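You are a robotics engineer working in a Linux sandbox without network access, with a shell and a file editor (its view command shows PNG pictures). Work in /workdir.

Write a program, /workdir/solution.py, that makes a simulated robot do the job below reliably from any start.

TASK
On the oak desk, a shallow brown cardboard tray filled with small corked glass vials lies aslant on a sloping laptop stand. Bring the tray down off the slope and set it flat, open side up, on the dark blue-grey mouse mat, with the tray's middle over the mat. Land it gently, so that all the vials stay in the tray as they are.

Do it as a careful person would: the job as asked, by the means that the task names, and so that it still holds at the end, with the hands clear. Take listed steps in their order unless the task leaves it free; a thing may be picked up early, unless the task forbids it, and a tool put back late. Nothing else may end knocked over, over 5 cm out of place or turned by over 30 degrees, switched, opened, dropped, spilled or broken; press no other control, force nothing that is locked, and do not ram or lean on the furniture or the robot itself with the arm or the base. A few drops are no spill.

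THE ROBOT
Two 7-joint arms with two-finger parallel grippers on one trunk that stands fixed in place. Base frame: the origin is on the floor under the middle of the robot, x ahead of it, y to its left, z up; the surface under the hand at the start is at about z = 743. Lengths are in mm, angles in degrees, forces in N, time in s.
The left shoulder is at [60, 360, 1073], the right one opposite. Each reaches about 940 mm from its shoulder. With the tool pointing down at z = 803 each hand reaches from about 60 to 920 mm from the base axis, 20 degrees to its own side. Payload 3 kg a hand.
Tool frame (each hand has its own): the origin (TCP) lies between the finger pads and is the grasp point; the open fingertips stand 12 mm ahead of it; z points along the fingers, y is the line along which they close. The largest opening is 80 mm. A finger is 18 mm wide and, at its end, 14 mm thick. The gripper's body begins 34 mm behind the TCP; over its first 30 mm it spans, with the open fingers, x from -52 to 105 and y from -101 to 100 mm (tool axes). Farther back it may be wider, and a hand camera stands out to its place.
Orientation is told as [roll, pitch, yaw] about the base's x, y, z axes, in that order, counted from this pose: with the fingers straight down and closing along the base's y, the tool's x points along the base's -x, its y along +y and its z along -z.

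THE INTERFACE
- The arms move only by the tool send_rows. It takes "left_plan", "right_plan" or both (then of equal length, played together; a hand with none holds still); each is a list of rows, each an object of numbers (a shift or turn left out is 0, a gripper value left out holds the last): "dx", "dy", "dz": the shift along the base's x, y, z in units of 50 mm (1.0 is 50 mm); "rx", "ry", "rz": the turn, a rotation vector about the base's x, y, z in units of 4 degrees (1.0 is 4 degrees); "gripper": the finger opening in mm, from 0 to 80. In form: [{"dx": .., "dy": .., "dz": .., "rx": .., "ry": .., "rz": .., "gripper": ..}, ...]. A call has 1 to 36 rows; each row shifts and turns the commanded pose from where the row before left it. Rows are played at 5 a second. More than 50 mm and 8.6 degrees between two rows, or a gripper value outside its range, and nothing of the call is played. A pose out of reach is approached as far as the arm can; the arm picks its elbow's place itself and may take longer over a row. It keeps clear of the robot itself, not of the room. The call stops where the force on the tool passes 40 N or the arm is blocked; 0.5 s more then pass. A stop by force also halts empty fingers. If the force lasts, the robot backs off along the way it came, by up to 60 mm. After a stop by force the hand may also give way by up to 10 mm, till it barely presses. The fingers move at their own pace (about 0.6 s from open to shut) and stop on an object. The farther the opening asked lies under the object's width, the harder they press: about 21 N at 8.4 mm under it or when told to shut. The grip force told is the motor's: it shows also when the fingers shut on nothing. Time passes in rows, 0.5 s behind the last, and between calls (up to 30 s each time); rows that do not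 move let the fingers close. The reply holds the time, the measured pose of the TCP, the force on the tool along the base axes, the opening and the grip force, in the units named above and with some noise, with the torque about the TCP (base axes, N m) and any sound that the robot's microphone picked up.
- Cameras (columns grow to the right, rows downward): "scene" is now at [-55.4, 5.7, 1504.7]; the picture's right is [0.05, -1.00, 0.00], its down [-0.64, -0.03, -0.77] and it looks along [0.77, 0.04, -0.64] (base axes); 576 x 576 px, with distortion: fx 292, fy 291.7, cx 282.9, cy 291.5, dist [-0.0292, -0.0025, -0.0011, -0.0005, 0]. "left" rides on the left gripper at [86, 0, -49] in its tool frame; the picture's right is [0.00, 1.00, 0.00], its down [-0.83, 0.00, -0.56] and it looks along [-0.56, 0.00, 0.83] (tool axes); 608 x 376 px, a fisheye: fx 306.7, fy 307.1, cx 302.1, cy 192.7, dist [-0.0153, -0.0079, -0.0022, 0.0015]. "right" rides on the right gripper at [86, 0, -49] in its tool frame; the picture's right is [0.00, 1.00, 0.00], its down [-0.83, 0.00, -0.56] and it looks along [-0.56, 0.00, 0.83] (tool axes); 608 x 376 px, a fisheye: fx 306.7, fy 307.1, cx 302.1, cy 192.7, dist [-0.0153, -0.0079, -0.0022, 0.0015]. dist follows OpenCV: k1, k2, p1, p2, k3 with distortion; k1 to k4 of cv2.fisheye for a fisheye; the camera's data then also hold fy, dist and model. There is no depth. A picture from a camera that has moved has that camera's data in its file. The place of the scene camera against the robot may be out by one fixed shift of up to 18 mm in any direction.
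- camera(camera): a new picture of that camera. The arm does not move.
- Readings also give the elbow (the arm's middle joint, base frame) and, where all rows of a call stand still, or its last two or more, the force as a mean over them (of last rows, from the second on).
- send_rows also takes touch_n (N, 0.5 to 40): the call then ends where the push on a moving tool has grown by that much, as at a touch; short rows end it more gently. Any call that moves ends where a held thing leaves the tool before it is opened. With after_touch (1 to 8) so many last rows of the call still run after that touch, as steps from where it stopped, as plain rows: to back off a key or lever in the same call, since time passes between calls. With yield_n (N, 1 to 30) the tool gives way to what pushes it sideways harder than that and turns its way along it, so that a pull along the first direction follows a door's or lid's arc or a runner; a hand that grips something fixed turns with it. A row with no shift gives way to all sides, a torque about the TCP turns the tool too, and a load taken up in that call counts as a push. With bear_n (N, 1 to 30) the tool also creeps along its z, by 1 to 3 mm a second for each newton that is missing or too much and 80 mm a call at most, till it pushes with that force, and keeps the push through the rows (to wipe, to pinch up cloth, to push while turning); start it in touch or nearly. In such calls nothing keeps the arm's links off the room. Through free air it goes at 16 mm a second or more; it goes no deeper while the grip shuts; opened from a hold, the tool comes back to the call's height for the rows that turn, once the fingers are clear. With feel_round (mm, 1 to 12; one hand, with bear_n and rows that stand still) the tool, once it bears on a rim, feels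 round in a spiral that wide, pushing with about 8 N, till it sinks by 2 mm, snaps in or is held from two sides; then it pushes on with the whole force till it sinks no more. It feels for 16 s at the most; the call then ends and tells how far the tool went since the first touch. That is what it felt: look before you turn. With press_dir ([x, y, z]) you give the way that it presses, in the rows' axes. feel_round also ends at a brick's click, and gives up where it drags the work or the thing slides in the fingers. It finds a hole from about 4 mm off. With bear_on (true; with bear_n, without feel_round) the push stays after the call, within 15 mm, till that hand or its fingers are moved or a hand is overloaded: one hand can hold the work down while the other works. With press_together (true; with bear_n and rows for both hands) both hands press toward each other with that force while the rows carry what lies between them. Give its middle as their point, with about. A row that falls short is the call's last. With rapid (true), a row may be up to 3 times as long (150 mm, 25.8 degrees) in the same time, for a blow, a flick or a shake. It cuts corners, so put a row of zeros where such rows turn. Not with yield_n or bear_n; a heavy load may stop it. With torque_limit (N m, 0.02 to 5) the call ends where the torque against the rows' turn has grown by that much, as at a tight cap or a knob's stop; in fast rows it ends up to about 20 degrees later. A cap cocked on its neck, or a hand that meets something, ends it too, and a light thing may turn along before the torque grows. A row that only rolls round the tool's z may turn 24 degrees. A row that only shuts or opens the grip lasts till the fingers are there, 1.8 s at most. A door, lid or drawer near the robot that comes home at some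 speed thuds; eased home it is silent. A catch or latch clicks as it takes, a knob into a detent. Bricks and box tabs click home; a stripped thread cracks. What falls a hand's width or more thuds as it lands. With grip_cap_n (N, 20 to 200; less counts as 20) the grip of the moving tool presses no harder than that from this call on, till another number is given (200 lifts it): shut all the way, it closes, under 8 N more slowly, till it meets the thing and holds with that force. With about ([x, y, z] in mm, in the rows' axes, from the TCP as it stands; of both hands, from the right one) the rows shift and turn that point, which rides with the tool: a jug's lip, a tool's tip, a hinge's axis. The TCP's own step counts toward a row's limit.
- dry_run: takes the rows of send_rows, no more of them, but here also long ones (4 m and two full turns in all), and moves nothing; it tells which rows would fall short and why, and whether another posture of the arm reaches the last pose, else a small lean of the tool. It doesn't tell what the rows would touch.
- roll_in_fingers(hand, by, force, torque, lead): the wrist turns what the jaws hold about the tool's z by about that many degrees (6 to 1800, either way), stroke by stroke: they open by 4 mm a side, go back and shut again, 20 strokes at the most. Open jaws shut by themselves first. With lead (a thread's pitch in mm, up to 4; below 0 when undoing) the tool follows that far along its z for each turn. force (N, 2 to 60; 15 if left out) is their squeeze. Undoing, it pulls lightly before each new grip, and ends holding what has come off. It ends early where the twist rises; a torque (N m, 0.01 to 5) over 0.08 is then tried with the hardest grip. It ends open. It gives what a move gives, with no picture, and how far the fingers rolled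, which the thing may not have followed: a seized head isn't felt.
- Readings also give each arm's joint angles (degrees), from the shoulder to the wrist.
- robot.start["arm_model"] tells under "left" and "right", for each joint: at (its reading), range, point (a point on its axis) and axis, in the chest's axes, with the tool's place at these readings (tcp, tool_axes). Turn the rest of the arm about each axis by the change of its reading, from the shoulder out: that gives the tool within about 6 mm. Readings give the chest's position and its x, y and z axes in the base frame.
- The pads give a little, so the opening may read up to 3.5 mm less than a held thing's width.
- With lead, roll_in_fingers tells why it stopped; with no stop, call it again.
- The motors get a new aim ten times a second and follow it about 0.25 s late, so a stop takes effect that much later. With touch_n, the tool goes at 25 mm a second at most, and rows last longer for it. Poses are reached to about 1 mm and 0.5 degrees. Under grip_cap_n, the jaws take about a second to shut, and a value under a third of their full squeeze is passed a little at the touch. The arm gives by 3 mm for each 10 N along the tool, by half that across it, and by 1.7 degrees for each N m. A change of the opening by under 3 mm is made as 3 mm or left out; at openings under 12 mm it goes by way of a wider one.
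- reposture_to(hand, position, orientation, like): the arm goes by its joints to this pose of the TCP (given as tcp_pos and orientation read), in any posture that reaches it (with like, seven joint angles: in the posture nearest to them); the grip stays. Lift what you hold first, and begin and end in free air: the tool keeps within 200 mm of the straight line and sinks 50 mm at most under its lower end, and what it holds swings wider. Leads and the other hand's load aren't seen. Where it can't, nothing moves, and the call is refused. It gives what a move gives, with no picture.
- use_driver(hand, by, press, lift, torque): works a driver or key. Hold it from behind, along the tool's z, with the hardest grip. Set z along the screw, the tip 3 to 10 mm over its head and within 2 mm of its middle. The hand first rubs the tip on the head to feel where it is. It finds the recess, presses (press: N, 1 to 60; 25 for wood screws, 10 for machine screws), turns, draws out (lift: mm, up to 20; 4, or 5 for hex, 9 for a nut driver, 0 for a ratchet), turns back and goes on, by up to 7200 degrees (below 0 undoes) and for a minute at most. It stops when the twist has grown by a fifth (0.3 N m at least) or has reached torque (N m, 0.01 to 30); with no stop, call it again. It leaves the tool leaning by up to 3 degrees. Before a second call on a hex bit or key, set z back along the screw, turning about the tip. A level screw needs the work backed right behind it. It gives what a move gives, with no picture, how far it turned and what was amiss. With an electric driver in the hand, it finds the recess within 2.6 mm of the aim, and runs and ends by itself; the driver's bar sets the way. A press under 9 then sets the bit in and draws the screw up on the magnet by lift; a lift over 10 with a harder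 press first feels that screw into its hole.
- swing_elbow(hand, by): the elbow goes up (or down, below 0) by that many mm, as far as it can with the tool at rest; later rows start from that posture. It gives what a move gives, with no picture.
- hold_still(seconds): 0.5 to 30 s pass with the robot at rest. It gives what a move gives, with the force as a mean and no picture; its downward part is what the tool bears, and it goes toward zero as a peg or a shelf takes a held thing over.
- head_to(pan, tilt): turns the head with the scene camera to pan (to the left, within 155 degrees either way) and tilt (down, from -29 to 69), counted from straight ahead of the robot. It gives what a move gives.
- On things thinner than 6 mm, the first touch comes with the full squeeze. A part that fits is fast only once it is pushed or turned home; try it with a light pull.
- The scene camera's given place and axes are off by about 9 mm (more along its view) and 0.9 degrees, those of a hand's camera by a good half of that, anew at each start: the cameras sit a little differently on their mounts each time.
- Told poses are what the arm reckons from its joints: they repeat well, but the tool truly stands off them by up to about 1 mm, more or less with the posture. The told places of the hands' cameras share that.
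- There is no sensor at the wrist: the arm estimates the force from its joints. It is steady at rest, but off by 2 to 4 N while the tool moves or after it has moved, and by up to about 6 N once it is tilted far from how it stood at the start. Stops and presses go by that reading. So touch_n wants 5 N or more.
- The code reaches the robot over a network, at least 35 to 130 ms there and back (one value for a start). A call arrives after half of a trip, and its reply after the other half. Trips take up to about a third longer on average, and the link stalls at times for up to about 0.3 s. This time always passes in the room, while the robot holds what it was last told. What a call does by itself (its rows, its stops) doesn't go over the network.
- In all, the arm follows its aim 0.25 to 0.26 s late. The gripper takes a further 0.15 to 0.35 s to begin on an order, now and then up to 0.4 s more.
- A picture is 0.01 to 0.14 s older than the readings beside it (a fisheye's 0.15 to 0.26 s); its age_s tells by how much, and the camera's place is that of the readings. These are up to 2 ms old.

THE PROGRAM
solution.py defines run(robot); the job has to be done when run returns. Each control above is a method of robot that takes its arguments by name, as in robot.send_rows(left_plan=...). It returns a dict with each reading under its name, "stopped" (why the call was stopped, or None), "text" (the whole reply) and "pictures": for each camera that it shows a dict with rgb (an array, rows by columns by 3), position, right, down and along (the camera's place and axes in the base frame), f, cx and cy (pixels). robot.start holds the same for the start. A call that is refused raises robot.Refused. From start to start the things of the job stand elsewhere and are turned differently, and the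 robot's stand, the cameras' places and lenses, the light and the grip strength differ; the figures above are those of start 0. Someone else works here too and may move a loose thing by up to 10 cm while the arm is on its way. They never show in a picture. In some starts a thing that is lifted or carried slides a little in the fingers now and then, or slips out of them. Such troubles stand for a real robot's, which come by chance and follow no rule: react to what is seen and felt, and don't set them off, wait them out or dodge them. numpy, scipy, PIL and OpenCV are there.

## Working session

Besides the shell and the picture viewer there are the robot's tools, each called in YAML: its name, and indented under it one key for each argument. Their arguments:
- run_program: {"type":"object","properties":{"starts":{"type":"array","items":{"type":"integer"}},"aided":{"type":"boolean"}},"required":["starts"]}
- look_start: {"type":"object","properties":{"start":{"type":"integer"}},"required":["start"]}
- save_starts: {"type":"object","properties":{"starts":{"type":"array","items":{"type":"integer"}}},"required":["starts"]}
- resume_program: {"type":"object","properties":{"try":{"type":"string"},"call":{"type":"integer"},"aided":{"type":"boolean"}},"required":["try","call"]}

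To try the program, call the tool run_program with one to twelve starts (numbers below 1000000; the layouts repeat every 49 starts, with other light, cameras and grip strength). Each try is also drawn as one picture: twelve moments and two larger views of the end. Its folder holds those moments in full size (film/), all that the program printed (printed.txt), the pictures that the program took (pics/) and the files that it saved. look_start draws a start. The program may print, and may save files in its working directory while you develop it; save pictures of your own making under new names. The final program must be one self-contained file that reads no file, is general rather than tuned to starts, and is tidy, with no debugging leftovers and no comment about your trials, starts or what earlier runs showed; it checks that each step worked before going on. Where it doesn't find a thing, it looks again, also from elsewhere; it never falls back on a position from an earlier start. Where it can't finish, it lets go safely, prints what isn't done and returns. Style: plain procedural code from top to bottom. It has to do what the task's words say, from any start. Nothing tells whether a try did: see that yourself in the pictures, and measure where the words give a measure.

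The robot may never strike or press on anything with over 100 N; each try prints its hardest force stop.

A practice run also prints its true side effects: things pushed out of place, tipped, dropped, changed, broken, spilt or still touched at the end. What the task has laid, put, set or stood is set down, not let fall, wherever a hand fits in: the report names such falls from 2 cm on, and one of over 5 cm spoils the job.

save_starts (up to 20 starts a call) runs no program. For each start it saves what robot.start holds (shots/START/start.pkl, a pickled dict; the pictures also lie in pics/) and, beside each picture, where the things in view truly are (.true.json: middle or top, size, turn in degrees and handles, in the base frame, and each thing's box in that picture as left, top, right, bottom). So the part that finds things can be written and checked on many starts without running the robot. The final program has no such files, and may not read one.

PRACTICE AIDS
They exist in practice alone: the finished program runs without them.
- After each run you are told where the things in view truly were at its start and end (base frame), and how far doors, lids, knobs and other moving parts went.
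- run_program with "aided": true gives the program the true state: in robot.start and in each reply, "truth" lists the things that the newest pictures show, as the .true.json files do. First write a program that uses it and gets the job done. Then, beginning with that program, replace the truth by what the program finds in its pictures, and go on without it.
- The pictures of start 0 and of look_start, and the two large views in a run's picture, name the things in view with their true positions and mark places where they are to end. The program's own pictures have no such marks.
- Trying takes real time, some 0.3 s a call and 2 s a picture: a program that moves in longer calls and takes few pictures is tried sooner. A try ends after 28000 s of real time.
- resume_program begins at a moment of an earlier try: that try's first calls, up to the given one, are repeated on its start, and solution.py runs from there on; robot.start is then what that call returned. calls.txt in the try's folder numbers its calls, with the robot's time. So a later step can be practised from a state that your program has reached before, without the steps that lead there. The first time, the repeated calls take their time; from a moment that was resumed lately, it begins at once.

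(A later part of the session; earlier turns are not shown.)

run_program:
  starts: [760838,93147,764372,59993,156899,432988,834827,26851,250609]

```text
start 760838: the program ran to its end; ended at 162 s after 84 calls; force stops 0; side effects: none; picture: runs/055_start760838/film.png
truly, at the start (base frame, mm): cardboard tray middle [874.0, 374.0, 857.0], turned -136.0 degrees; mouse mat middle [637.0, 144.0, 748.0], turned -117.0 degrees; desk lamp shade middle [862.0, -214.0, 1061.0], turned to -0.0 degrees (shut -10.0, open 45.0); desk lamp upper arm middle [806.0, -296.0, 1116.0], turned to -0.0 degrees (shut -30.0, open 40.0); desk lamp lower arm middle [808.0, -295.0, 931.0], turned to -0.0 degrees (shut -30.0, open 20.0); desk lamp switch middle [790.0, -233.0, 784.0], turned to -0.0 degrees (shut 0.0, open 50.0); corked vial middle [756.0, 365.0, 851.0], turned -138.0 degrees; corked vial middle [841.0, 247.0, 877.0], turned -131.0 degrees
truly, at the end (base frame, mm): cardboard tray middle [638.0, 145.0, 770.0], turned -135.0 degrees; mouse mat middle [637.0, 144.0, 748.0], turned -117.0 degrees
truly, parts that move: desk lamp shade turns from -10 (shut) to 45 (open) degrees: -0 at the start, -0 to -0 on the way, -0 at the end; desk lamp upper arm turns from -30 (shut) to 40 (open) degrees: -0 at the start, -0 to -0 on the way, -0 at the end; desk lamp lower arm turns from -30 (shut) to 20 (open) degrees: -0 at the start, -0 to -0 on the way, -0 at the end; desk lamp switch turns from 0 (shut) to 50 (open) degrees: -0 at the start, -0 to -0 on the way, -0 at the end
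The tray lies flat on the mouse mat.

start 93147: the program ran to its end; ended at 151 s after 79 calls; force stops 0; side effects: none; picture: runs/055_start93147/film.png
truly, at the start (base frame, mm): cardboard tray middle [920.0, -231.0, 851.0], turned -173.0 degrees; mouse mat middle [595.0, -288.0, 740.0], turned 92.0 degrees; corked vial middle [824.0, -166.0, 845.0], turned -174.0 degrees; desk lamp shade middle [551.0, -689.0, 1053.0], turned to -0.0 degrees (shut -10.0, open 45.0); corked vial middle [865.0, -161.0, 845.0], turned -174.0 degrees; corked vial middle [813.0, -221.0, 854.0], turned -173.0 degrees; desk lamp upper arm middle [456.0, -720.0, 1109.0], turned to -0.0 degrees (shut -30.0, open 40.0); corked vial middle [855.0, -216.0, 854.0], turned -173.0 degrees; desk lamp lower arm middle [459.0, -720.0, 924.0], turned to -0.0 degrees (shut -30.0, open 20.0); corked vial middle [918.0, -115.0, 823.0], turned 162.0 degrees; corked vial middle [908.0, -170.0, 833.0], turned 162.0 degrees; desk lamp switch middle [482.0, -661.0, 777.0], turned to -0.0 degrees (shut 0.0, open 50.0); corked vial middle [833.0, -269.0, 863.0], turned -172.0 degrees; wide monitor power button middle [667.0, -654.0, 855.0], slid to -0.0 (shut 0.0, open 3.0); corked vial middle [948.0, -150.0, 845.0], turned -174.0 degrees; corked vial middle [888.0, -233.0, 844.0], turned 162.0 degrees
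truly, at the end (base frame, mm): cardboard tray middle [596.0, -290.0, 763.0], turned -173.0 degrees; mouse mat middle [595.0, -288.0, 740.0], turned 93.0 degrees; desk lamp upper arm middle [456.0, -720.0, 1109.0], turned to -0.0 degrees (shut -30.0, open 40.0); desk lamp shade middle [551.0, -689.0, 1053.0], turned to -0.0 degrees (shut -10.0, open 45.0)
truly, parts that move: desk lamp shade turns from -10 (shut) to 45 (open) degrees: -0 at the start, -0 to -0 on the way, -0 at the end; desk lamp upper arm turns from -30 (shut) to 40 (open) degrees: -0 at the start, -0 to -0 on the way, -0 at the end; desk lamp lower arm turns from -30 (shut) to 20 (open) degrees: -0 at the start, -0 to -0 on the way, -0 at the end; desk lamp switch turns from 0 (shut) to 50 (open) degrees: -0 at the start, -0 to -0 on the way, -0 at the end; wide monitor power button slides from 0 (shut) to 3 (open) mm: -0 at the start, -0 to -0 on the way, -0 at the end
Trouble: a move was stopped: stopped in row 9 (left hand): the force on the tool changed by as much as was asked; the commanded pose now lies on the row's line, as far along as the tool got
The tray lies flat on the mouse mat.

start 764372: the program ran to its end; ended at 141 s after 71 calls; force stops 0; side effects: none; picture: runs/055_start764372/film.png
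truly, at the start (base frame, mm): cardboard tray middle [881.0, 339.0, 866.0], turned -138.0 degrees; mouse mat middle [597.0, 45.0, 756.0], turned 57.0 degrees; desk lamp shade middle [847.0, -248.0, 1069.0], turned to -0.0 degrees (shut -10.0, open 45.0); desk lamp upper arm middle [788.0, -328.0, 1125.0], turned to -0.0 degrees (shut -30.0, open 40.0); desk lamp lower arm middle [790.0, -327.0, 940.0], turned to -0.0 degrees (shut -30.0, open 20.0); desk lamp switch middle [774.0, -265.0, 792.0], turned to -0.0 degrees (shut 0.0, open 50.0); desk lamp middle [812.0, -307.0, 780.0], turned -138.0 degrees; corked vial middle [765.0, 333.0, 860.0], turned -138.0 degrees; corked vial middle [797.0, 362.0, 860.0], turned -138.0 degrees; corked vial middle [788.0, 282.0, 869.0], turned -138.0 degrees; inkjet printer power button middle [651.0, -472.0, 820.0], slid to -0.0 (shut 0.0, open 3.0); corked vial middle [844.0, 218.0, 884.0], turned -130.0 degrees; corked vial middle [820.0, 311.0, 869.0], turned -138.0 degrees; computer mouse middle [979.0, -48.0, 772.0], turned -138.0 degrees; corked vial middle [829.0, 390.0, 860.0], turned -138.0 degrees; corked vial middle [879.0, 217.0, 877.0], turned -151.0 degrees
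truly, at the end (base frame, mm): cardboard tray middle [596.0, 44.0, 778.0], turned -136.0 degrees
truly, parts that move: desk lamp shade turns from -10 (shut) to 45 (open) degrees: -0 at the start, -0 to -0 on the way, -0 at the end; desk lamp upper arm turns from -30 (shut) to 40 (open) degrees: -0 at the start, -0 to -0 on the way, -0 at the end; desk lamp lower arm turns from -30 (shut) to 20 (open) degrees: -0 at the start, -0 to -0 on the way, -0 at the end; desk lamp switch turns from 0 (shut) to 50 (open) degrees: -0 at the start, -0 to -0 on the way, -0 at the end; inkjet printer power button slides from 0 (shut) to 3 (open) mm: -0 at the start, -0 to -0 on the way, -0 at the end
The tray lies flat on the mouse mat.

start 59993: the program ran to its end; ended at 153 s after 81 calls; force stops 0; side effects: none; picture: runs/055_start59993/film.png
truly, at the start (base frame, mm): cardboard tray middle [889.0, 330.0, 848.0], turned -138.0 degrees; mouse mat middle [637.0, -16.0, 740.0], turned -62.0 degrees; corked vial middle [738.0, 346.0, 824.0], turned -136.0 degrees; corked vial middle [767.0, 303.0, 833.0], turned -145.0 degrees; corked vial middle [773.0, 387.0, 823.0], turned -143.0 degrees; corked vial middle [804.0, 335.0, 834.0], turned -161.0 degrees; corked vial middle [823.0, 360.0, 833.0], turned -121.0 degrees; corked vial middle [836.0, 245.0, 862.0], turned -138.0 degrees; desk lamp shade middle [855.0, -257.0, 1053.0], turned to -0.0 degrees (shut -10.0, open 45.0); corked vial middle [815.0, 419.0, 824.0], turned -142.0 degrees; corked vial middle [843.0, 204.0, 869.0], turned -126.0 degrees; desk lamp lower arm middle [797.0, -336.0, 924.0], turned to -0.0 degrees (shut -30.0, open 20.0); corked vial middle [870.0, 276.0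, 862.0], turned -138.0 degrees; corked vial middle [873.0, 247.0, 866.0], turned -132.0 degrees; corked vial middle [870.0, 412.0, 844.0], turned -139.0 degrees; corked vial middle [892.0, 360.0, 854.0], turned -138.0 degrees
truly, at the end (base frame, mm): cardboard tray middle [637.0, -18.0, 761.0], turned -137.0 degrees; mouse mat middle [637.0, -16.0, 740.0], turned -62.0 degrees
truly, parts that move: desk lamp shade turns from -10 (shut) to 45 (open) degrees: -0 at the start, -0 to -0 on the way, -0 at the end; desk lamp lower arm turns from -30 (shut) to 20 (open) degrees: -0 at the start, -0 to -0 on the way, -0 at the end; inkjet printer power button slides from 0 (shut) to 3 (open) mm: -0 at the start, -0 to -0 on the way, -0 at the end; desk lamp switch turns from 0 (shut) to 50 (open) degrees: -0 at the start, -0 to -0 on the way, -0 at the end
The tray lies flat on the mouse mat.

start 156899: the program ran to its end; ended at 115 s after 60 calls; force stops 0; side effects: none; picture: runs/055_start156899/film.png
truly, at the start (base frame, mm): cardboard tray middle [732.0, 203.0, 859.0], turned -134.0 degrees; mouse mat middle [505.0, -47.0, 749.0], turned 15.0 degrees; desk lamp shade middle [735.0, -385.0, 1062.0], turned to -0.0 degrees (shut -10.0, open 45.0); corked vial middle [613.0, 251.0, 832.0], turned -140.0 degrees; corked vial middle [657.0, 276.0, 834.0], turned -139.0 degrees; corked vial middle [599.0, 213.0, 835.0], turned -159.0 degrees; corked vial middle [690.0, 309.0, 835.0], turned -139.0 degrees; desk lamp upper arm middle [681.0, -469.0, 1118.0], turned to -0.0 degrees (shut -30.0, open 40.0); corked vial middle [724.0, 341.0, 835.0], turned -139.0 degrees; corked vial middle [701.0, 200.0, 860.0], turned -134.0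 degrees; corked vial middle [668.0, 167.0, 860.0], turned -134.0 degrees; corked vial middle [734.0, 234.0, 860.0], turned -134.0 degrees; desk lamp lower arm middle [683.0, -467.0, 933.0], turned to -0.0 degrees (shut -30.0, open 20.0); corked vial middle [757.0, 375.0, 835.0], turned -139.0 degrees; corked vial middle [636.0, 133.0, 860.0], turned -134.0 degrees; corked vial middle [767.0, 267.0, 860.0], turned -134.0 degrees
truly, at the end (base frame, mm): cardboard tray middle [506.0, -49.0, 771.0], turned -134.0 degrees; mouse mat middle [505.0, -47.0, 749.0], turned 15.0 degrees; desk lamp upper arm middle [681.0, -469.0, 1118.0], turned to -0.0 degrees (shut -30.0, open 40.0)
truly, parts that move: desk lamp shade turns from -10 (shut) to 45 (open) degrees: -0 at the start, -0 to -0 on the way, -0 at the end; desk lamp upper arm turns from -30 (shut) to 40 (open) degrees: -0 at the start, -0 to -0 on the way, -0 at the end; desk lamp lower arm turns from -30 (shut) to 20 (open) degrees: -0 at the start, -0 to -0 on the way, -0 at the end
The tray lies flat on the mouse mat.

start 432988: the program ran to its end; ended at 138 s after 71 calls; force stops 0; side effects: none; picture: runs/055_start432988/film.png
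truly, at the start (base frame, mm): cardboard tray middle [894.0, 303.0, 852.0], turned -139.0 degrees; mouse mat middle [594.0, 30.0, 744.0], turned 86.0 degrees; desk lamp shade middle [844.0, -283.0, 1057.0], turned to -0.0 degrees (shut -10.0, open 45.0); desk lamp upper arm middle [782.0, -362.0, 1113.0], turned to -0.0 degrees (shut -30.0, open 40.0); desk lamp lower arm middle [784.0, -360.0, 928.0], turned to -0.0 degrees (shut -30.0, open 20.0); desk lamp switch middle [770.0, -298.0, 780.0], turned to -0.0 degrees (shut 0.0, open 50.0); corked vial middle [769.0, 326.0, 830.0], turned -164.0 degrees; corked vial middle [797.0, 246.0, 857.0], turned -139.0 degrees; corked vial middle [792.0, 356.0, 828.0], turned -151.0 degrees; corked vial middle [830.0, 275.0, 857.0], turned -139.0 degrees; desk lamp middle [807.0, -341.0, 768.0], turned -139.0 degrees; corked vial middle [825.0, 344.0, 835.0], turned -46.0 degrees; corked vial middle [837.0, 222.0, 865.0], turned -138.0 degrees; corked vial middle [819.0, 393.0, 826.0], turned -148.0 degrees; corked vial middle [849.0, 184.0, 871.0], turned -130.0 degrees
truly, at the end (base frame, mm): cardboard tray middle [594.0, 31.0, 764.0], turned -139.0 degrees; mouse mat middle [594.0, 31.0, 744.0], turned 86.0 degrees
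truly, parts that move: desk lamp shade turns from -10 (shut) to 45 (open) degrees: -0 at the start, -0 to -0 on the way, -0 at the end; desk lamp upper arm turns from -30 (shut) to 40 (open) degrees: -0 at the start, -0 to -0 on the way, -0 at the end; desk lamp lower arm turns from -30 (shut) to 20 (open) degrees: -0 at the start, -0 to -0 on the way, -0 at the end; desk lamp switch turns from 0 (shut) to 50 (open) degrees: -0 at the start, -0 to -0 on the way, -0 at the end
The tray lies flat on the mouse mat.

start 834827: the program ran to its end; ended at 137 s after 71 calls; force stops 0; side effects: none; picture: runs/055_start834827/film.png
truly, at the start (base frame, mm): cardboard tray middle [960.0, -293.0, 849.0], turned -175.0 degrees; mouse mat middle [545.0, -293.0, 740.0], turned 114.0 degrees; desk lamp shade middle [575.0, -738.0, 1053.0], turned to -0.0 degrees (shut -10.0, open 45.0); desk lamp upper arm middle [478.0, -765.0, 1108.0], turned to -0.0 degrees (shut -30.0, open 40.0); desk lamp lower arm middle [481.0, -765.0, 923.0], turned to -0.0 degrees (shut -30.0, open 20.0); wide monitor power button middle [692.0, -707.0, 854.0], slid to -0.0 (shut 0.0, open 3.0); desk lamp switch middle [506.0, -707.0, 776.0], turned to -0.0 degrees (shut 0.0, open 50.0); corked vial middle [839.0, -344.0, 852.0], turned -140.0 degrees; corked vial middle [884.0, -394.0, 861.0], turned 176.0 degrees; corked vial middle [873.0, -329.0, 862.0], turned -175.0 degrees; desk lamp middle [511.0, -763.0, 763.0], turned -175.0 degrees; corked vial middle [852.0, -279.0, 853.0], turned -175.0 degrees; corked vial middle [906.0, -348.0, 866.0], turned -146.0 degrees; corked vial middle [925.0, -392.0, 861.0], turned 179.0 degrees; computer mouse middle [813.0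, -657.0, 756.0], turned -175.0 degrees; corked vial middle [915.0, -326.0, 862.0], turned -175.0 degrees
truly, at the end (base frame, mm): cardboard tray middle [543.0, -292.0, 762.0], turned -175.0 degrees; mouse mat middle [545.0, -293.0, 740.0], turned 114.0 degrees; desk lamp upper arm middle [478.0, -765.0, 1108.0], turned to -0.0 degrees (shut -30.0, open 40.0)
truly, parts that move: desk lamp shade turns from -10 (shut) to 45 (open) degrees: -0 at the start, -0 to -0 on the way, -0 at the end; desk lamp upper arm turns from -30 (shut) to 40 (open) degrees: -0 at the start, -0 to -0 on the way, -0 at the end; desk lamp lower arm turns from -30 (shut) to 20 (open) degrees: -0 at the start, -0 to -0 on the way, -0 at the end; wide monitor power button slides from 0 (shut) to 3 (open) mm: -0 at the start, -0 to -0 on the way, -0 at the end; desk lamp switch turns from 0 (shut) to 50 (open) degrees: -0 at the start, -0 to -0 on the way, -0 at the end
The tray lies flat on the mouse mat.

start 26851: the program ran to its end; ended at 113 s after 58 calls; force stops 0; side effects: none; picture: runs/055_start26851/film.png
truly, at the start (base frame, mm): cardboard tray middle [819.0, 160.0, 858.0], turned -142.0 degrees; mouse mat middle [545.0, -138.0, 749.0], turned -124.0 degrees; corked vial middle [671.0, 207.0, 829.0], turned -142.0 degrees; corked vial middle [691.0, 130.0, 842.0], turned -114.0 degrees; corked vial middle [707.0, 231.0, 829.0], turned -136.0 degrees; corked vial middle [729.0, 166.0, 841.0], turned -120.0 degrees; desk lamp shade middle [743.0, -424.0, 1061.0], turned to -0.0 degrees (shut -10.0, open 45.0); corked vial middle [730.0, 100.0, 850.0], turned -112.0 degrees; corked vial middle [765.0, 189.0, 841.0], turned -124.0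 degrees; corked vial middle [749.0, 249.0, 831.0], turned -143.0 degrees; corked vial middle [771.0, 136.0, 850.0], turned -128.0 degrees; desk lamp upper arm middle [678.0, -500.0, 1117.0], turned to -0.0 degrees (shut -30.0, open 40.0); corked vial middle [770.0, 282.0, 829.0], turned -151.0 degrees; corked vial middle [798.0, 212.0, 842.0], turned -137.0 degrees; corked vial middle [810.0, 166.0, 850.0], turned -141.0 degrees; corked vial middle [746.0, 50.0, 859.0], turned -101.0 degrees
truly, at the end (base frame, mm): cardboard tray middle [548.0, -138.0, 771.0], turned -142.0 degrees; mouse mat middle [545.0, -138.0, 749.0], turned -124.0 degrees; desk lamp upper arm middle [678.0, -500.0, 1117.0], turned to -0.0 degrees (shut -30.0, open 40.0)
truly, parts that move: desk lamp shade turns from -10 (shut) to 45 (open) degrees: -0 at the start, -0 to -0 on the way, -0 at the end; desk lamp upper arm turns from -30 (shut) to 40 (open) degrees: -0 at the start, -0 to -0 on the way, -0 at the end; desk lamp lower arm turns from -30 (shut) to 20 (open) degrees: -0 at the start, -0 to -0 on the way, -0 at the end; desk lamp switch turns from 0 (shut) to 50 (open) degrees: -0 at the start, -0 to -0 on the way, -0 at the end
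The tray lies flat on the mouse mat.

start 250609: the program ran to its end; ended at 134 s after 67 calls; force stops 0; side effects: none; picture: runs/055_start250609/film.png
truly, at the start (base frame, mm): cardboard tray middle [877.0, -172.0, 864.0], turned -174.0 degrees; mouse mat middle [572.0, -145.0, 755.0], turned -90.0 degrees; desk lamp shade middle [503.0, -626.0, 1068.0], turned to -0.0 degrees (shut -10.0, open 45.0); corked vial middle [762.0, -255.0, 885.0], turned -168.0 degrees; desk lamp upper arm middle [407.0, -656.0, 1124.0], turned to -0.0 degrees (shut -30.0, open 40.0); wide monitor power button middle [619.0, -592.0, 870.0], slid to -0.0 (shut 0.0, open 3.0); corked vial middle [789.0, -276.0, 877.0], turned -180.0 degrees; corked vial middle [778.0, -211.0, 877.0], turned -174.0 degrees; corked vial middle [812.0, -242.0, 883.0], turned -173.0 degrees; corked vial middle [753.0, -163.0, 868.0], turned -174.0 degrees; desk lamp lower arm middle [410.0, -655.0, 939.0], turned to -0.0 degrees (shut -30.0, open 20.0); corked vial middle [767.0, -110.0, 859.0], turned -174.0 degrees; corked vial middle [838.0, -271.0, 877.0], turned 179.0 degrees; corked vial middle [816.0, -105.0, 859.0], turned -174.0 degrees; corked vial middle [826.0, -206.0, 877.0], turned -174.0 degrees; corked vial middle [861.0, -242.0, 884.0], turned -172.0 degrees
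truly, at the end (base frame, mm): cardboard tray middle [515.0, -100.0, 777.0], turned -174.0 degrees; desk lamp upper arm middle [407.0, -656.0, 1124.0], turned to -0.0 degrees (shut -30.0, open 40.0); desk lamp shade middle [503.0, -626.0, 1068.0], turned to -0.0 degrees (shut -10.0, open 45.0); desk lamp lower arm middle [410.0, -655.0, 939.0], turned to -0.0 degrees (shut -30.0, open 20.0)
truly, parts that move: desk lamp shade turns from -10 (shut) to 45 (open) degrees: -0 at the start, -0 to -0 on the way, -0 at the end; desk lamp upper arm turns from -30 (shut) to 40 (open) degrees: -0 at the start, -0 to -0 on the way, -0 at the end; wide monitor power button slides from 0 (shut) to 3 (open) mm: -0 at the start, -0 to -0 on the way, -0 at the end; desk lamp lower arm turns from -30 (shut) to 20 (open) degrees: -0 at the start, -0 to -0 on the way, -0 at the end
The tray lies flat on the mouse mat.
```

View /workdir/runs/055_start93147/film.png

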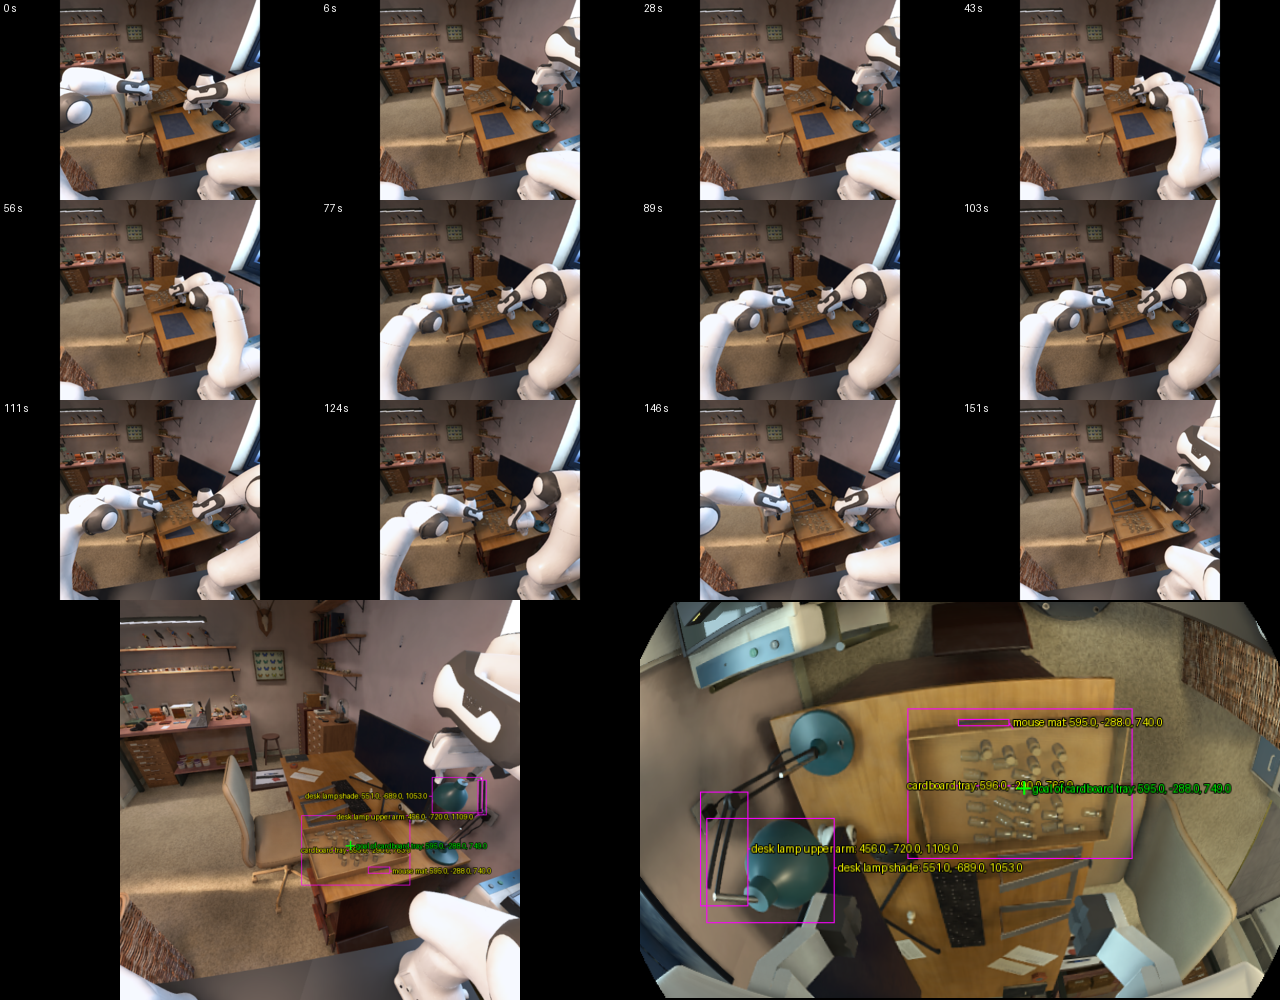

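```bash
cd /workdir && cat runs/055_start93147/printed.txt; cut -c1-260 runs/055_start93147/calls.txt; ls runs/055_start93147 runs/055_start93147/pics runs/055_start93147/film
```

```text
Trouble: a move was stopped: stopped in row 9 (left hand): the force on the tool changed by as much as was asked; the commanded pose now lies on the row's line, as far along as the tool got
The tray lies flat on the mouse mat.
1 5.0 s send_rows
2 6.0 s head_to
3 6.1 s camera
4 13.4 s send_rows
5 13.5 s camera
6 18.4 s send_rows
7 23.0 s send_rows
8 23.2 s camera
9 27.6 s send_rows
10 37.0 s send_rows
11 37.1 s camera
12 39.3 s send_rows
13 39.4 s camera
14 42.8 s send_rows
15 44.0 s send_rows
16 45.4 s send_rows
17 46.7 s send_rows
18 49.5 s send_rows
19 50.8 s send_rows
20 52.1 s send_rows
21 53.4 s send_rows
22 55.7 s send_rows
23 56.6 s send_rows
24 57.9 s send_rows
25 66.5 s send_rows
26 71.8 s send_rows
27 71.9 s camera
28 73.9 s send_rows
29 74.0 s camera
30 77.0 s send_rows
31 77.8 s send_rows
32 79.8 s send_rows
33 82.1 s send_rows
34 83.7 s send_rows
35 83.8 s camera
36 85.9 s send_rows
37 86.0 s camera
38 89.2 s send_rows
39 91.3 s send_rows
40 93.8 s send_rows
41 95.0 s send_rows
42 96.2 s send_rows
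43 97.5 s send_rows
44 99.9 s send_rows
45 101.5 s send_rows
46 102.8 s send_rows
47 102.9 s camera
48 102.9 s camera
49 106.4 s send_rows
50 110.7 s send_rows
51 110.7 s camera
52 110.8 s camera
53 110.9 s camera
54 116.9 s send_rows
55 118.0 s send_rows
56 119.2 s send_rows
57 120.4 s send_rows
58 121.7 s send_rows
59 122.9 s send_rows
60 124.1 s send_rows
61 125.2 s send_rows
62 126.4 s send_rows
63 127.6 s send_rows
64 128.8 s send_rows
65 129.9 s send_rows
66 131.1 s send_rows
67 132.3 s send_rows
68 133.4 s send_rows
69 134.8 s send_rows
70 135.9 s send_rows
71 137.1 s send_rows
72 138.3 s send_rows
73 141.3 s send_rows
74 143.4 s send_rows
75 145.8 s send_rows
76 145.9 s camera
77 145.9 s camera
78 150.7 s send_rows
79 151.1 s camera
runs/055_start93147:
calls.txt
film
film.png
pics
printed.txt
solution.py

runs/055_start93147/film:
00_0s.png
01_6s.png
02_28s.png
03_43s.png
04_56s.png
05_77s.png
06_89s.png
07_103s.png
08_111s.png
09_124s.png
10_146s.png
11_151s.png

runs/055_start93147/pics:
000_left.json
000_left.png
000_right.json
000_right.png
000_scene.json
000_scene.png
004_scene.json
004_scene.png
007_left.json
007_left.png
011_right.json
011_right.png
016_right.json
016_right.png
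018_right.json
018_right.png
037_left.json
037_left.png
039_left.json
039_left.png
047_left.json
047_left.png
049_left.json
049_left.png
062_scene.json
062_scene.png
063_right.json
063_right.png
067_scene.json
067_scene.png
068_right.json
068_right.png
069_left.json
069_left.png
097_left.json
097_left.png
098_right.json
098_right.png
100_scene.json
100_scene.png
```

```bash
cd /workdir && sed -n 1,430p solution.py
```

```text
"""Carry the tray of vials from the laptop stand to the mouse mat, with both hands.

The tray and the mat are found by fitting their edges in the scene and hand
cameras. The right hand pinches the wall that faces the mat, the left hand the
low wall; where one of them cannot reach, the other first draws the tray nearer.

Tray frame: origin in the middle of the rim, x toward the mat, y up the slope.
"""
import cv2
import numpy as np
from scipy.linalg import block_diag
from scipy.ndimage import gaussian_filter1d
from scipy.spatial.transform import Rotation

HANDS = ('left', 'right')
UP = np.array([0., 0., 1.])
TOOL_DOWN = np.diag([-1., 1., -1.])
PARK = {'left': np.array([330., 430., 1280.]), 'right': np.array([330., -430., 1280.])}
HAND_CAMERA = np.array([86., 0., -49.])
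NEAR_REACH, FAR_REACH = 240, 697    # shoulder to wrist
ROBOT_FRONT = 156                   # x of the front edge of the robot's own table
BITE = 10.                          # the TCP grips this far below the rim
FIRM = 8                            # least grip force of a pinch that holds
GAP = {'side': 14, 'low': 22}       # finger opening on the way over a wall; vials lie nearer the side
ATTEMPTS = 7

# All that the pictures tell is one vector: tray pose (place, slope, roll, yaw) and size,
# mat pose (place, yaw) and size, how each camera sits on its mount (shift, turn), and the walls' thickness.
TRAY, SIZE, MAT_SIZE, WALL = slice(0, 6), slice(6, 9), slice(13, 15), 33
MOUNT = {'scene': slice(15, 21), 'left': slice(21, 27), 'right': slice(27, 33)}
NOMINAL = np.r_[np.zeros(6), 330, 420, 40, 0, 0, 745, 0, 270, 300, np.zeros(18), 4]
SPREAD = np.r_[25, 25, 12, 1.5, 1.5, 3, 16, 20, 2.5, 20, 20, 8, 3, 6, 6,
               10, 12, 14, .6, .6, .6, [.5, .7, 1.2, .35, .35, .35] * 2, .3]
ON_STAND, ON_DESK = (10, 128), (0, 40)                  # rough slope and rim height of the tray
YAWS = range(-200, -16, 4)                              # ways that the tray may face
GLANCES = ((0, 0, 200), (15, -6, 120), (-15, -6, 280))  # head's pan and tilt, hand cameras' stand-off
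OFFSETS = np.arange(-48, 48.1, .5)  # pixels searched across an edge
DIM = 42                            # mean brightness below which a picture is too dark
CONTRAST = .04                      # change of log colour per pixel at a faint edge
MATCH, MATCH_HELD = .44, .34        # least match of the tray's edges; a holding hand hides some of them

now = {}      # latest readings
world = {}    # 'x': the vector above, 'cov': its covariance; more in look
holding = {}  # hand: its grip on the tray
missed = []   # grips that did not work
dice = np.random.default_rng(0)


class Trouble(Exception):
    """A step did not work."""


# ---------------------------------------------------------------- geometry

def turn(degrees):
    return Rotation.from_rotvec(degrees, degrees=True).as_matrix()


def turn_between(start, end):
    return Rotation.from_matrix(end @ start.T).as_rotvec(degrees=True)


def euler(angles):
    return Rotation.from_euler('xyz', angles, degrees=True).as_matrix()


def tray_pose(x):
    return x[:3].copy(), euler(x[3:6])


def tool_pose(hand):
    return np.array(now[hand + '_tcp_pos'], float), euler(now[hand + '_orientation']) @ TOOL_DOWN


def rectangle(size, count=12):
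    """Points round a level rectangle."""
    corners = np.array([[1, 1], [-1, 1], [-1, -1], [1, -1], [1, 1]]) * size[:2] / 2
    flat = np.vstack([np.linspace(a, b, count) for a, b in zip(corners, corners[1:])])
    return np.c_[flat, np.zeros(len(flat))]


def depth_inside(points, centre, axes, size):
    """How far each point lies inside a rectangle; below zero outside."""
    return (size[:2] / 2 - abs((points - centre) @ axes)[..., :2]).min(-1)


# ---------------------------------------------------------------- pictures

def prepare(pic, camera):
    tones = cv2.GaussianBlur(np.log(np.asarray(pic['rgb'], np.float32) + 12), (0, 0), .7)
    pic = dict(pic, camera=camera, tones=tones, red=tones[..., 0] - tones[..., 2],
               axes=np.column_stack([pic['right'], pic['down'], pic['along']]))
    if camera in HANDS:
        pic.update(tool=tool_pose(camera), opening=now[camera + '_opening'])
    return pic


def picture(robot, camera):
    """A new picture; from a dim camera, the sum of several."""
    total = 0
    for _ in range(10):
        pic = robot.camera(camera=camera)['pictures'][camera]
        total = total + np.asarray(pic['rgb'], np.float32)
        if total.mean() > DIM:
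            break
    return prepare(dict(pic, rgb=total), camera)


def camera_pose(x, pic):
    mount, axes = x[MOUNT[pic['camera']]], pic['axes']
    pivot = pic['tool'][0] if 'tool' in pic else np.array(pic['position'])
    askew = axes @ turn(mount[3:]) @ axes.T
    return pivot + askew @ (pic['position'] - pivot) + axes @ mount[:3], askew @ axes


def project(x, pic, points):
    eye, axes = camera_pose(x, pic)
    a, b, z = np.moveaxis((points - eye) @ axes, -1, 0)
    k = pic['dist']
    if pic['model'] == 'fisheye':
        r = np.hypot(a, b) + 1e-9
        angle = np.minimum(np.arctan2(r, z), 1.5)
        scale = angle * np.polyval([k[3], k[2], k[1], k[0], 1], angle ** 2) / r
        a, b = a * scale, b * scale
    else:
        u, v = (np.clip(c / np.maximum(z, 1), -1.6, 1.6) for c in (a, b))
        r = u * u + v * v
        scale = np.polyval([k[4], k[1], k[0], 1], r)
        a = u * scale + 2 * k[2] * u * v + k[3] * (r + 2 * u * u)
        b = v * scale + 2 * k[3] * u * v + k[2] * (r + 2 * v * v)
    return np.stack([pic['f'] * a + pic['cx'], pic['fy'] * b + pic['cy']], -1)


def sample(image, pixels):
    count = pixels.size // 2
    grid = np.resize(pixels.astype(np.float32), (count // 1024 + 1, 1024, 2))
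    values = cv2.remap(image, grid, None, cv2.INTER_LINEAR, borderMode=cv2.BORDER_REPLICATE)
    return values.reshape(-1, *image.shape[2:])[:count].reshape(pixels.shape[:-1] + image.shape[2:])


def in_picture(pic, pixels):
    height, width = pic['red'].shape
    u, v = pixels[..., 0], pixels[..., 1]
    inside = (u > 3) & (u < width - 4) & (v > 3) & (v < height - 4)
    if pic['model'] == 'fisheye':
        inside &= np.hypot(u - pic['cx'], v - pic['cy']) < width / 2 - 3
    return inside


def behind_fingers(x, pic, points):
    if 'tool' not in pic:
        return np.zeros(points.shape[:-1], bool)
    (tcp, axes), eye = pic['tool'], camera_pose(x, pic)[0]
    start, ray = (eye - tcp) @ axes, (points - eye) @ axes
    hit = start + ray * (9 - start[0]) / np.minimum(ray[..., :1], -1e-6)
    return (hit[..., 2] < 12) & (abs(hit[..., 1]) > pic['opening'] / 2 - 10)


def behind_tray(x, pic, points):
    (centre, axes), eye = tray_pose(x), camera_pose(x, pic)[0]
    start, ray = (eye - centre) @ axes, (points - eye) @ axes
    hits = [start + ray * (z - start[2]) / np.minimum(ray[..., 2:], -1e-6) for z in (0, -x[8])]
    return (abs(np.array(hits)[..., :2]) < x[6:8] / 2 + 8).all(-1).any(0)


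def on_fingers(pic, shifts, spots):
    """Brightness at these spots (out from the pad's face, along the finger) of both fingers, for each camera shift."""
    spots = np.array([(9, side * (pic['opening'] / 2 + y), z) for side in (1, -1) for y, z in spots])
    points = pic['tool'][0] + spots @ pic['tool'][1].T - (shifts @ pic['axes'].T)[:, None]
    return sample(pic['tones'].mean(-1), project(NOMINAL, pic, points)).reshape(len(shifts), 2, -1)


def camera_shift(pic):
    """How far a hand camera is off its place, from where it sees the white fingers and their black pads."""
    shift = np.zeros(3)
    for step, count, d in ((1.2, np.array([13, 13, 23]), 1.2), (.3, np.array([5, 5, 8]), .5)):
        along = np.linspace(-6.5 + d, 8.2 - d, 6)
        pad = [(y, z) for y in (2, 5, 9.1 - d) for z in along]
        white = [(y, z) for y in (9.1 + d, 14.2 - d) for z in along]
        white += [(y + .62 * k, -7.3 - k) for y in (8.4 + d, 15.6 - d) for k in (1, 4, 7)]
        shifts = shift + step * (np.indices(2 * count + 1).reshape(3, -1).T - count)
        light, dark = on_fingers(pic, shifts, white), on_fingers(pic, shifts, pad)
        shift = shifts[(light.mean(2) - dark.mean(2) - 2 * light.std(2) - 2 * dark.std(2)).sum(1).argmax()]
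    return shift


# ---------------------------------------------------------------- rough search

def find_rectangles(x, pic, origin, reach, yaws, slope, size, drops, slack, looks):
    """The best rectangles near origin, as (score, centre, yaw), by their edges and their filling.

    The outline is looked for at each of drops below the plane. Each of looks is an
    image and the share of the rectangle over which its mean adds to the score.
    """
    cell = 4.
    count = int((reach + max(size) * .65) / cell)
    across, along = np.meshgrid(*[cell * np.arange(-count, count + 1)] * 2)
    cells = np.rint(np.array(size) / cell).astype(int)
    found = []
    for yaw in yaws:
        axes = euler([slope, 0, yaw])
        plane = origin + across[..., None] * axes[:, 0] + along[..., None] * axes[:, 1]
        lines = [0, 0]
        for drop in drops:
            pixels = project(x, pic, plane - drop * axes[:, 2])
            seen, tones = in_picture(pic, pixels), sample(pic['tones'], pixels)
            for i in (0, 1):
                order = 1 - 2 * i
                change = cv2.blur(np.gradient(tones, axis=1 - i) * seen[..., None], (1, 17)[::order])
                power = edge_strength(change) ** 2
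                line = cv2.blur(power / (power + CONTRAST ** 2), (1, cells[1 - i] - 19)[::order])
                lines[i] = lines[i] + (line - .7 * cv2.blur(line, (11, 1)[::order])) / len(drops)
        score = sum(cv2.blur(sample(image, pixels) * seen, tuple(map(int, cells * share))) for image, share in looks)
        for i in (0, 1):
            line = cv2.dilate(lines[i], np.ones((1, 2 * int(slack / cell) + 1)[::1 - 2 * i])).clip(0) ** .5
            score = score + np.roll(line, cells[i] // 2, 1 - i) + np.roll(line, -(cells[i] // 2), 1 - i)
        best = np.unravel_index((score * (np.hypot(across, along) < reach)).argmax(), score.shape)
        found.append((score[best], plane[best], yaw))
    distinct = []
    for one in sorted(found, key=lambda f: -f[0]):
        if all(np.linalg.norm(one[1] - other[1]) > 50 or abs(one[2] - other[2]) > 9 for other in distinct):
            distinct.append(one)
    return distinct[:3]


def mat_guesses(x, pic, origin, reach):
    """Vectors with the mat wherever a patch of its size is less red than all round it."""
    looks = [(-10 * pic['red'], .95), (10 * pic['red'], 1.3)]
    found = find_rectangles(x, pic, origin, reach, range(0, 180, 4), 0, x[MAT_SIZE], [0], 12, looks)
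    return [(score, np.r_[x[:9], centre, yaw, x[13:]]) for score, centre, yaw in found]


def tray_guesses(x, pic, lies, wood, grey):
    """Vectors with the tray wherever a brown box near the mat has spots in its middle."""
    ground = cv2.morphologyEx(pic['red'], cv2.MORPH_CLOSE, np.ones((9, 9)))
    brown = np.clip((ground - grey) / (wood - grey) * 3 - 1.2, 0, 1)
    spots = np.clip((ground - pic['red']) / (wood - grey) * 5, 0, 1) * brown
    looks = [(2 * brown, 1), (4 * spots, .6), (-3 * spots, .9)]
    eye, guesses = camera_pose(x, pic)[0], []
    for slope, height in lies:
        origin = x[9:12] + UP * height
        for score, centre, yaw in find_rectangles(x, pic, origin, 580, YAWS, slope, x[6:8], [0, x[8] - 2], 22, looks):
            centre = eye + (centre - eye) * (origin[2] - eye[2]) / (centre[2] - eye[2])
            guesses.append((score, np.r_[centre, slope, 0, yaw, x[6:]]))
    return [guess for _, guess in sorted(guesses, key=lambda g: -g[0])]


def wood_and_grey(x, pic):
    """The redness of the desk round the mat, and of the mat."""
    ring = rectangle(x[MAT_SIZE]) @ turn(UP * x[12]).T
    outside, inside = (sample(pic['red'], project(x, pic, x[9:12] + ring * k)) for k in (1.3, .6))
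    return float(np.percentile(outside, 65)), float(np.median(inside))


def clutter_behind_mat(x, pic):
    """Points of the desk behind the mat where something dark stands."""
    across, along = np.meshgrid(np.arange(-240, 101, 5.), np.arange(120, 400, 5.))
    points = x[9:12] + np.dstack([across, along, 0 * along]) @ turn(UP * x[5]).T
    light = sample(pic['tones'][..., 0], project(x, pic, points))
    dark = (light < cv2.morphologyEx(light, cv2.MORPH_CLOSE, np.ones((35, 35))) - .45) & ~behind_tray(x, pic, points)
    dark &= depth_inside(points, x[9:12], turn(UP * x[12]), x[MAT_SIZE]) < -12
    return points[cv2.morphologyEx(dark.astype(np.uint8), cv2.MORPH_OPEN, np.ones((2, 2))) > 0]


# ---------------------------------------------------------------- edge fit

def edge_strength(change):
    """Size of a change of log colour; a change of hue counts more than one of light."""
    a, b, c = np.moveaxis(change, -1, 0)
    return np.sqrt(np.maximum(5 * (a * a + b * b + c * c) / 3 - 4 * ((a + b + c) / 3) ** 2, 0))


def model_edges(x, pic, thing):
    """Edges that face the camera, as (side, start, end, sign of the step in light going out).

    A point is three shares of the thing's size and an offset in wall thicknesses.
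    """
    centre, axes = tray_pose(x)
    eye = (camera_pose(x, pic)[0] - centre) @ axes
    edges = []
    for side, out in enumerate(np.array([[1., 0, 0], [0, 1, 0], [-1, 0, 0], [0, -1, 0]])):
        lines = [(0, 0, 1)]
        if thing == 'tray':
            beyond = eye @ out - abs(out) @ x[SIZE] / 2
            lines = [(0, 0, 0), (1, 0, int('tool' in pic))]
            lines += [(0, 1, 0)] * int(beyond > .12 * eye[2])
            lines += [(1, 1, -1)] * int(beyond < -x[WALL] - .12 * eye[2])
        for inset, low, sign in lines:
            start, end = (np.r_[out / 2 + k * np.cross(UP, out) - UP * low, inset * (UP * low - out)]
                          for k in (-.48, .48))
            edges.append((side, start, end, sign))
    return edges


def model_points(x, thing, marks):
    if thing == 'mat':
        return x[9:12] + marks[..., :3] * [x[13], x[14], 0] @ turn(UP * x[12]).T
    centre, axes = tray_pose(x)
    return centre + (marks[..., :3] * x[SIZE] + marks[..., 3:] * x[WALL]) @ axes.T


def edge_pieces(x, pic, thing):
    """Cut the edges in view into pieces: for each its side, how it moves with x, and the edges across it."""
    marks, sides, signs = [], [], []
    share = np.linspace(0, 1, 150)
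    for side, start, end, sign in model_edges(x, pic, thing):
        points = model_points(x, thing, start + share[:, None] * (end - start))
        pixels = project(x, pic, points)
        seen = in_picture(pic, pixels) & ~behind_fingers(x, pic, points)
        if thing == 'mat':
            seen &= ~behind_tray(x, pic, points)
        run = np.r_[0, np.cumsum(np.linalg.norm(np.diff(pixels, axis=0), axis=1) * seen[1:] * seen[:-1])]
        count = int(run[-1] / (40 if 'tool' in pic else 24) + .5)
        at = np.interp(np.linspace(0, run[-1], 12 * count + 2)[1:-1], run, share)
        marks += list((start + at[:, None] * (end - start)).reshape(count, 12, 6))
        sides += [side] * count
        signs += [sign] * count
    if not marks:
        return np.zeros(0), np.zeros((0, len(x))), np.zeros((0, len(OFFSETS)))
    marks = np.array(marks)
    pixels, *nudged = [project(y, pic, model_points(y, thing, marks)) for y in [x, *(x + .01 * np.eye(len(x)))]]
    normals = np.gradient(pixels, axis=1)[..., ::-1] * [-1, 1]
    normals /= np.linalg.norm(normals, axis=-1, keepdims=True)
    slopes = ((np.array(nudged) - pixels) * normals).sum(-1).mean(-1).T / .01
    grid = pixels[:, :, None] + normals[:, :, None] * OFFSETS[:, None]
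    change = np.gradient(sample(pic['tones'], grid), .5, axis=2) * in_picture(pic, grid)[..., None]
    change = np.sort(change, axis=1)[:, 3:9].mean(1)
    if thing == 'mat':
        strength = np.maximum(change[..., 0] - change[..., 2], 0) / 2
    else:
        strength = edge_strength(change) * np.where(change.mean(-1) * np.c_[signs] < 0, .5, 1)
    peak = (strength > np.roll(strength, 1, 1)) & (strength >= np.roll(strength, -1, 1))
    return np.array(sides), slopes, peak * strength ** 2 / (strength ** 2 + CONTRAST ** 2)


def settle(slopes, peaks, prior, tries=60):
    """The step, in spreads about prior, that lays most pieces on edges; annealed from many beginnings.

    Returns the step, its information matrix and how well each piece then matches.
    """
    widths = [8, 5.5, 4, 2.8, 2, 1.4, 1, .8]
    bells = [np.exp(-(OFFSETS[:, None] - OFFSETS) ** 2 / (2 * width ** 2)) for width in widths]
    tables = [(width, peaks @ bell + 1e-6, peaks * OFFSETS @ bell) for width, bell in zip(widths, bells)]
    merit = np.minimum(gaussian_filter1d(peaks, 1.6, axis=1) * 4, 1)
    rows, unit = np.arange(len(peaks)), np.eye(len(prior))

    def columns(steps):
        return np.clip(np.rint((steps @ slopes.T - OFFSETS[0]) * 2), 0, len(OFFSETS) - 1).astype(int)

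    top = None
    for first in (0, 2, 3, 4, 2, 3, 4):
        noise = dice.normal(size=(tries, len(prior)))
        if top is None:
            steps = noise * np.linspace(0, 1, tries)[:, None]
        else:
            stiff = unit + slopes.T @ slopes * len(prior) / (len(rows) + 1) / (2 * widths[first]) ** 2
            steps = top[1] + noise @ np.linalg.cholesky(np.linalg.inv(stiff)).T
        for width, mass, moment in tables[first:]:
            for _ in range(3):
                at = rows, columns(steps)
                weights = 2 * mass[at] / (mass[at] + .3) / width ** 2
                information = (slopes.T * weights[:, None]) @ slopes + unit
                pull = (weights * moment[at] / mass[at]) @ slopes + prior
                steps = np.linalg.solve(information, pull[..., None])[..., 0]
        match = merit[rows, columns(steps)]
        scores = 2 * match.sum(1) - ((steps - prior) ** 2).sum(1) / 2
        i = scores.argmax()
        if top is None or scores[i] > top[0]:
            top = scores[i], steps[i], information[i], match[i]
    return top[1:]


def fit(guess, cov, pics):
    """Fit the vector to the pictures. Returns it, its covariance and, by thing, picture and side, the matches."""
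    root, x = np.linalg.cholesky(cov), guess.copy()
    views = [(thing, i) for thing in ('tray', 'mat') for i in range(len(pics))]
    for _ in range(3):
        sides, slopes, peaks = zip(*[edge_pieces(x, pics[i], thing) for thing, i in views])
        step, information, match = settle(np.vstack(slopes) @ root, np.vstack(peaks), np.linalg.solve(root, guess - x))
        x = x + root @ step
    matches = {'tray': [], 'mat': []}
    for (thing, _), side, part in zip(views, sides, np.split(match, np.cumsum([len(s) for s in sides]))):
        matches[thing].append([part[side == k] for k in range(4)])
    return x, root @ np.linalg.inv(information) @ root.T, matches


def quality(matches):
    """Mean match of all pieces in these pictures."""
    pieces = np.concatenate([side for sides in matches for side in sides])
    return pieces.sum() / (len(pieces) + 1)


def best_fit(guesses, pics):
    """The best fit from these guesses and from places round it, as a row of vials can pass for a wall."""
    top = -np.inf
    for _ in range(4):
        before = top
        for guess in guesses:
            x, cov, matches = fit(guess, np.diag(SPREAD ** 2), pics)
            merit = quality(matches['tray']) - .002 * (((x - guess) / SPREAD)[3:9] ** 2).sum()
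            if merit > top:
                top, best, source = merit, (x, cov, matches), guess
        if top < before + .015:
            break
        (centre, axes), yaw = tray_pose(best[0]), best[0][5]
        hops = [(90, 0, 0), (-90, 0, 0), (0, 90, 0), (0, -120, 0), (0, 0, 0)]
        hops += [(0, 0, spin) for spin in (90, -90) if YAWS[0] < yaw + spin < YAWS[-1]]
        guesses = [np.r_[centre + axes @ [a, b, 0], source[3:5], yaw + spin, source[6:]] for a, b, spin in hops]
    return best


def loosened(mm, degrees):
    """The covariance, given that the tray may have shifted and turned by about so much, but less where it is held."""
    centre, axes = tray_pose(world['x'])
    stiffness = np.diag(np.repeat([mm, degrees], 3) ** -2.)
    for hand in holding:
        moves = np.c_[np.eye(3), np.radians(np.cross(axes.T, tool_pose(hand)[0] - centre)).T]
        stiffness += moves.T @ moves / 4
    rest = np.r_[1, 1, .3, 2, 2, .5, .5, np.zeros(20), .3]
    return world['cov'] + block_diag(np.linalg.inv(stiffness), np.diag(rest ** 2))


def track(pics, mm, degrees):
    """Update the tray's pose from pictures that show it about where it should be; tells whether they do."""
    x, cov, matches = fit(world['x'], loosened(mm, degrees), pics)
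    found = quality(matches['tray']) > (MATCH_HELD if holding else MATCH)
    if found:
        world.update(x=x, cov=cov)
    return found
```

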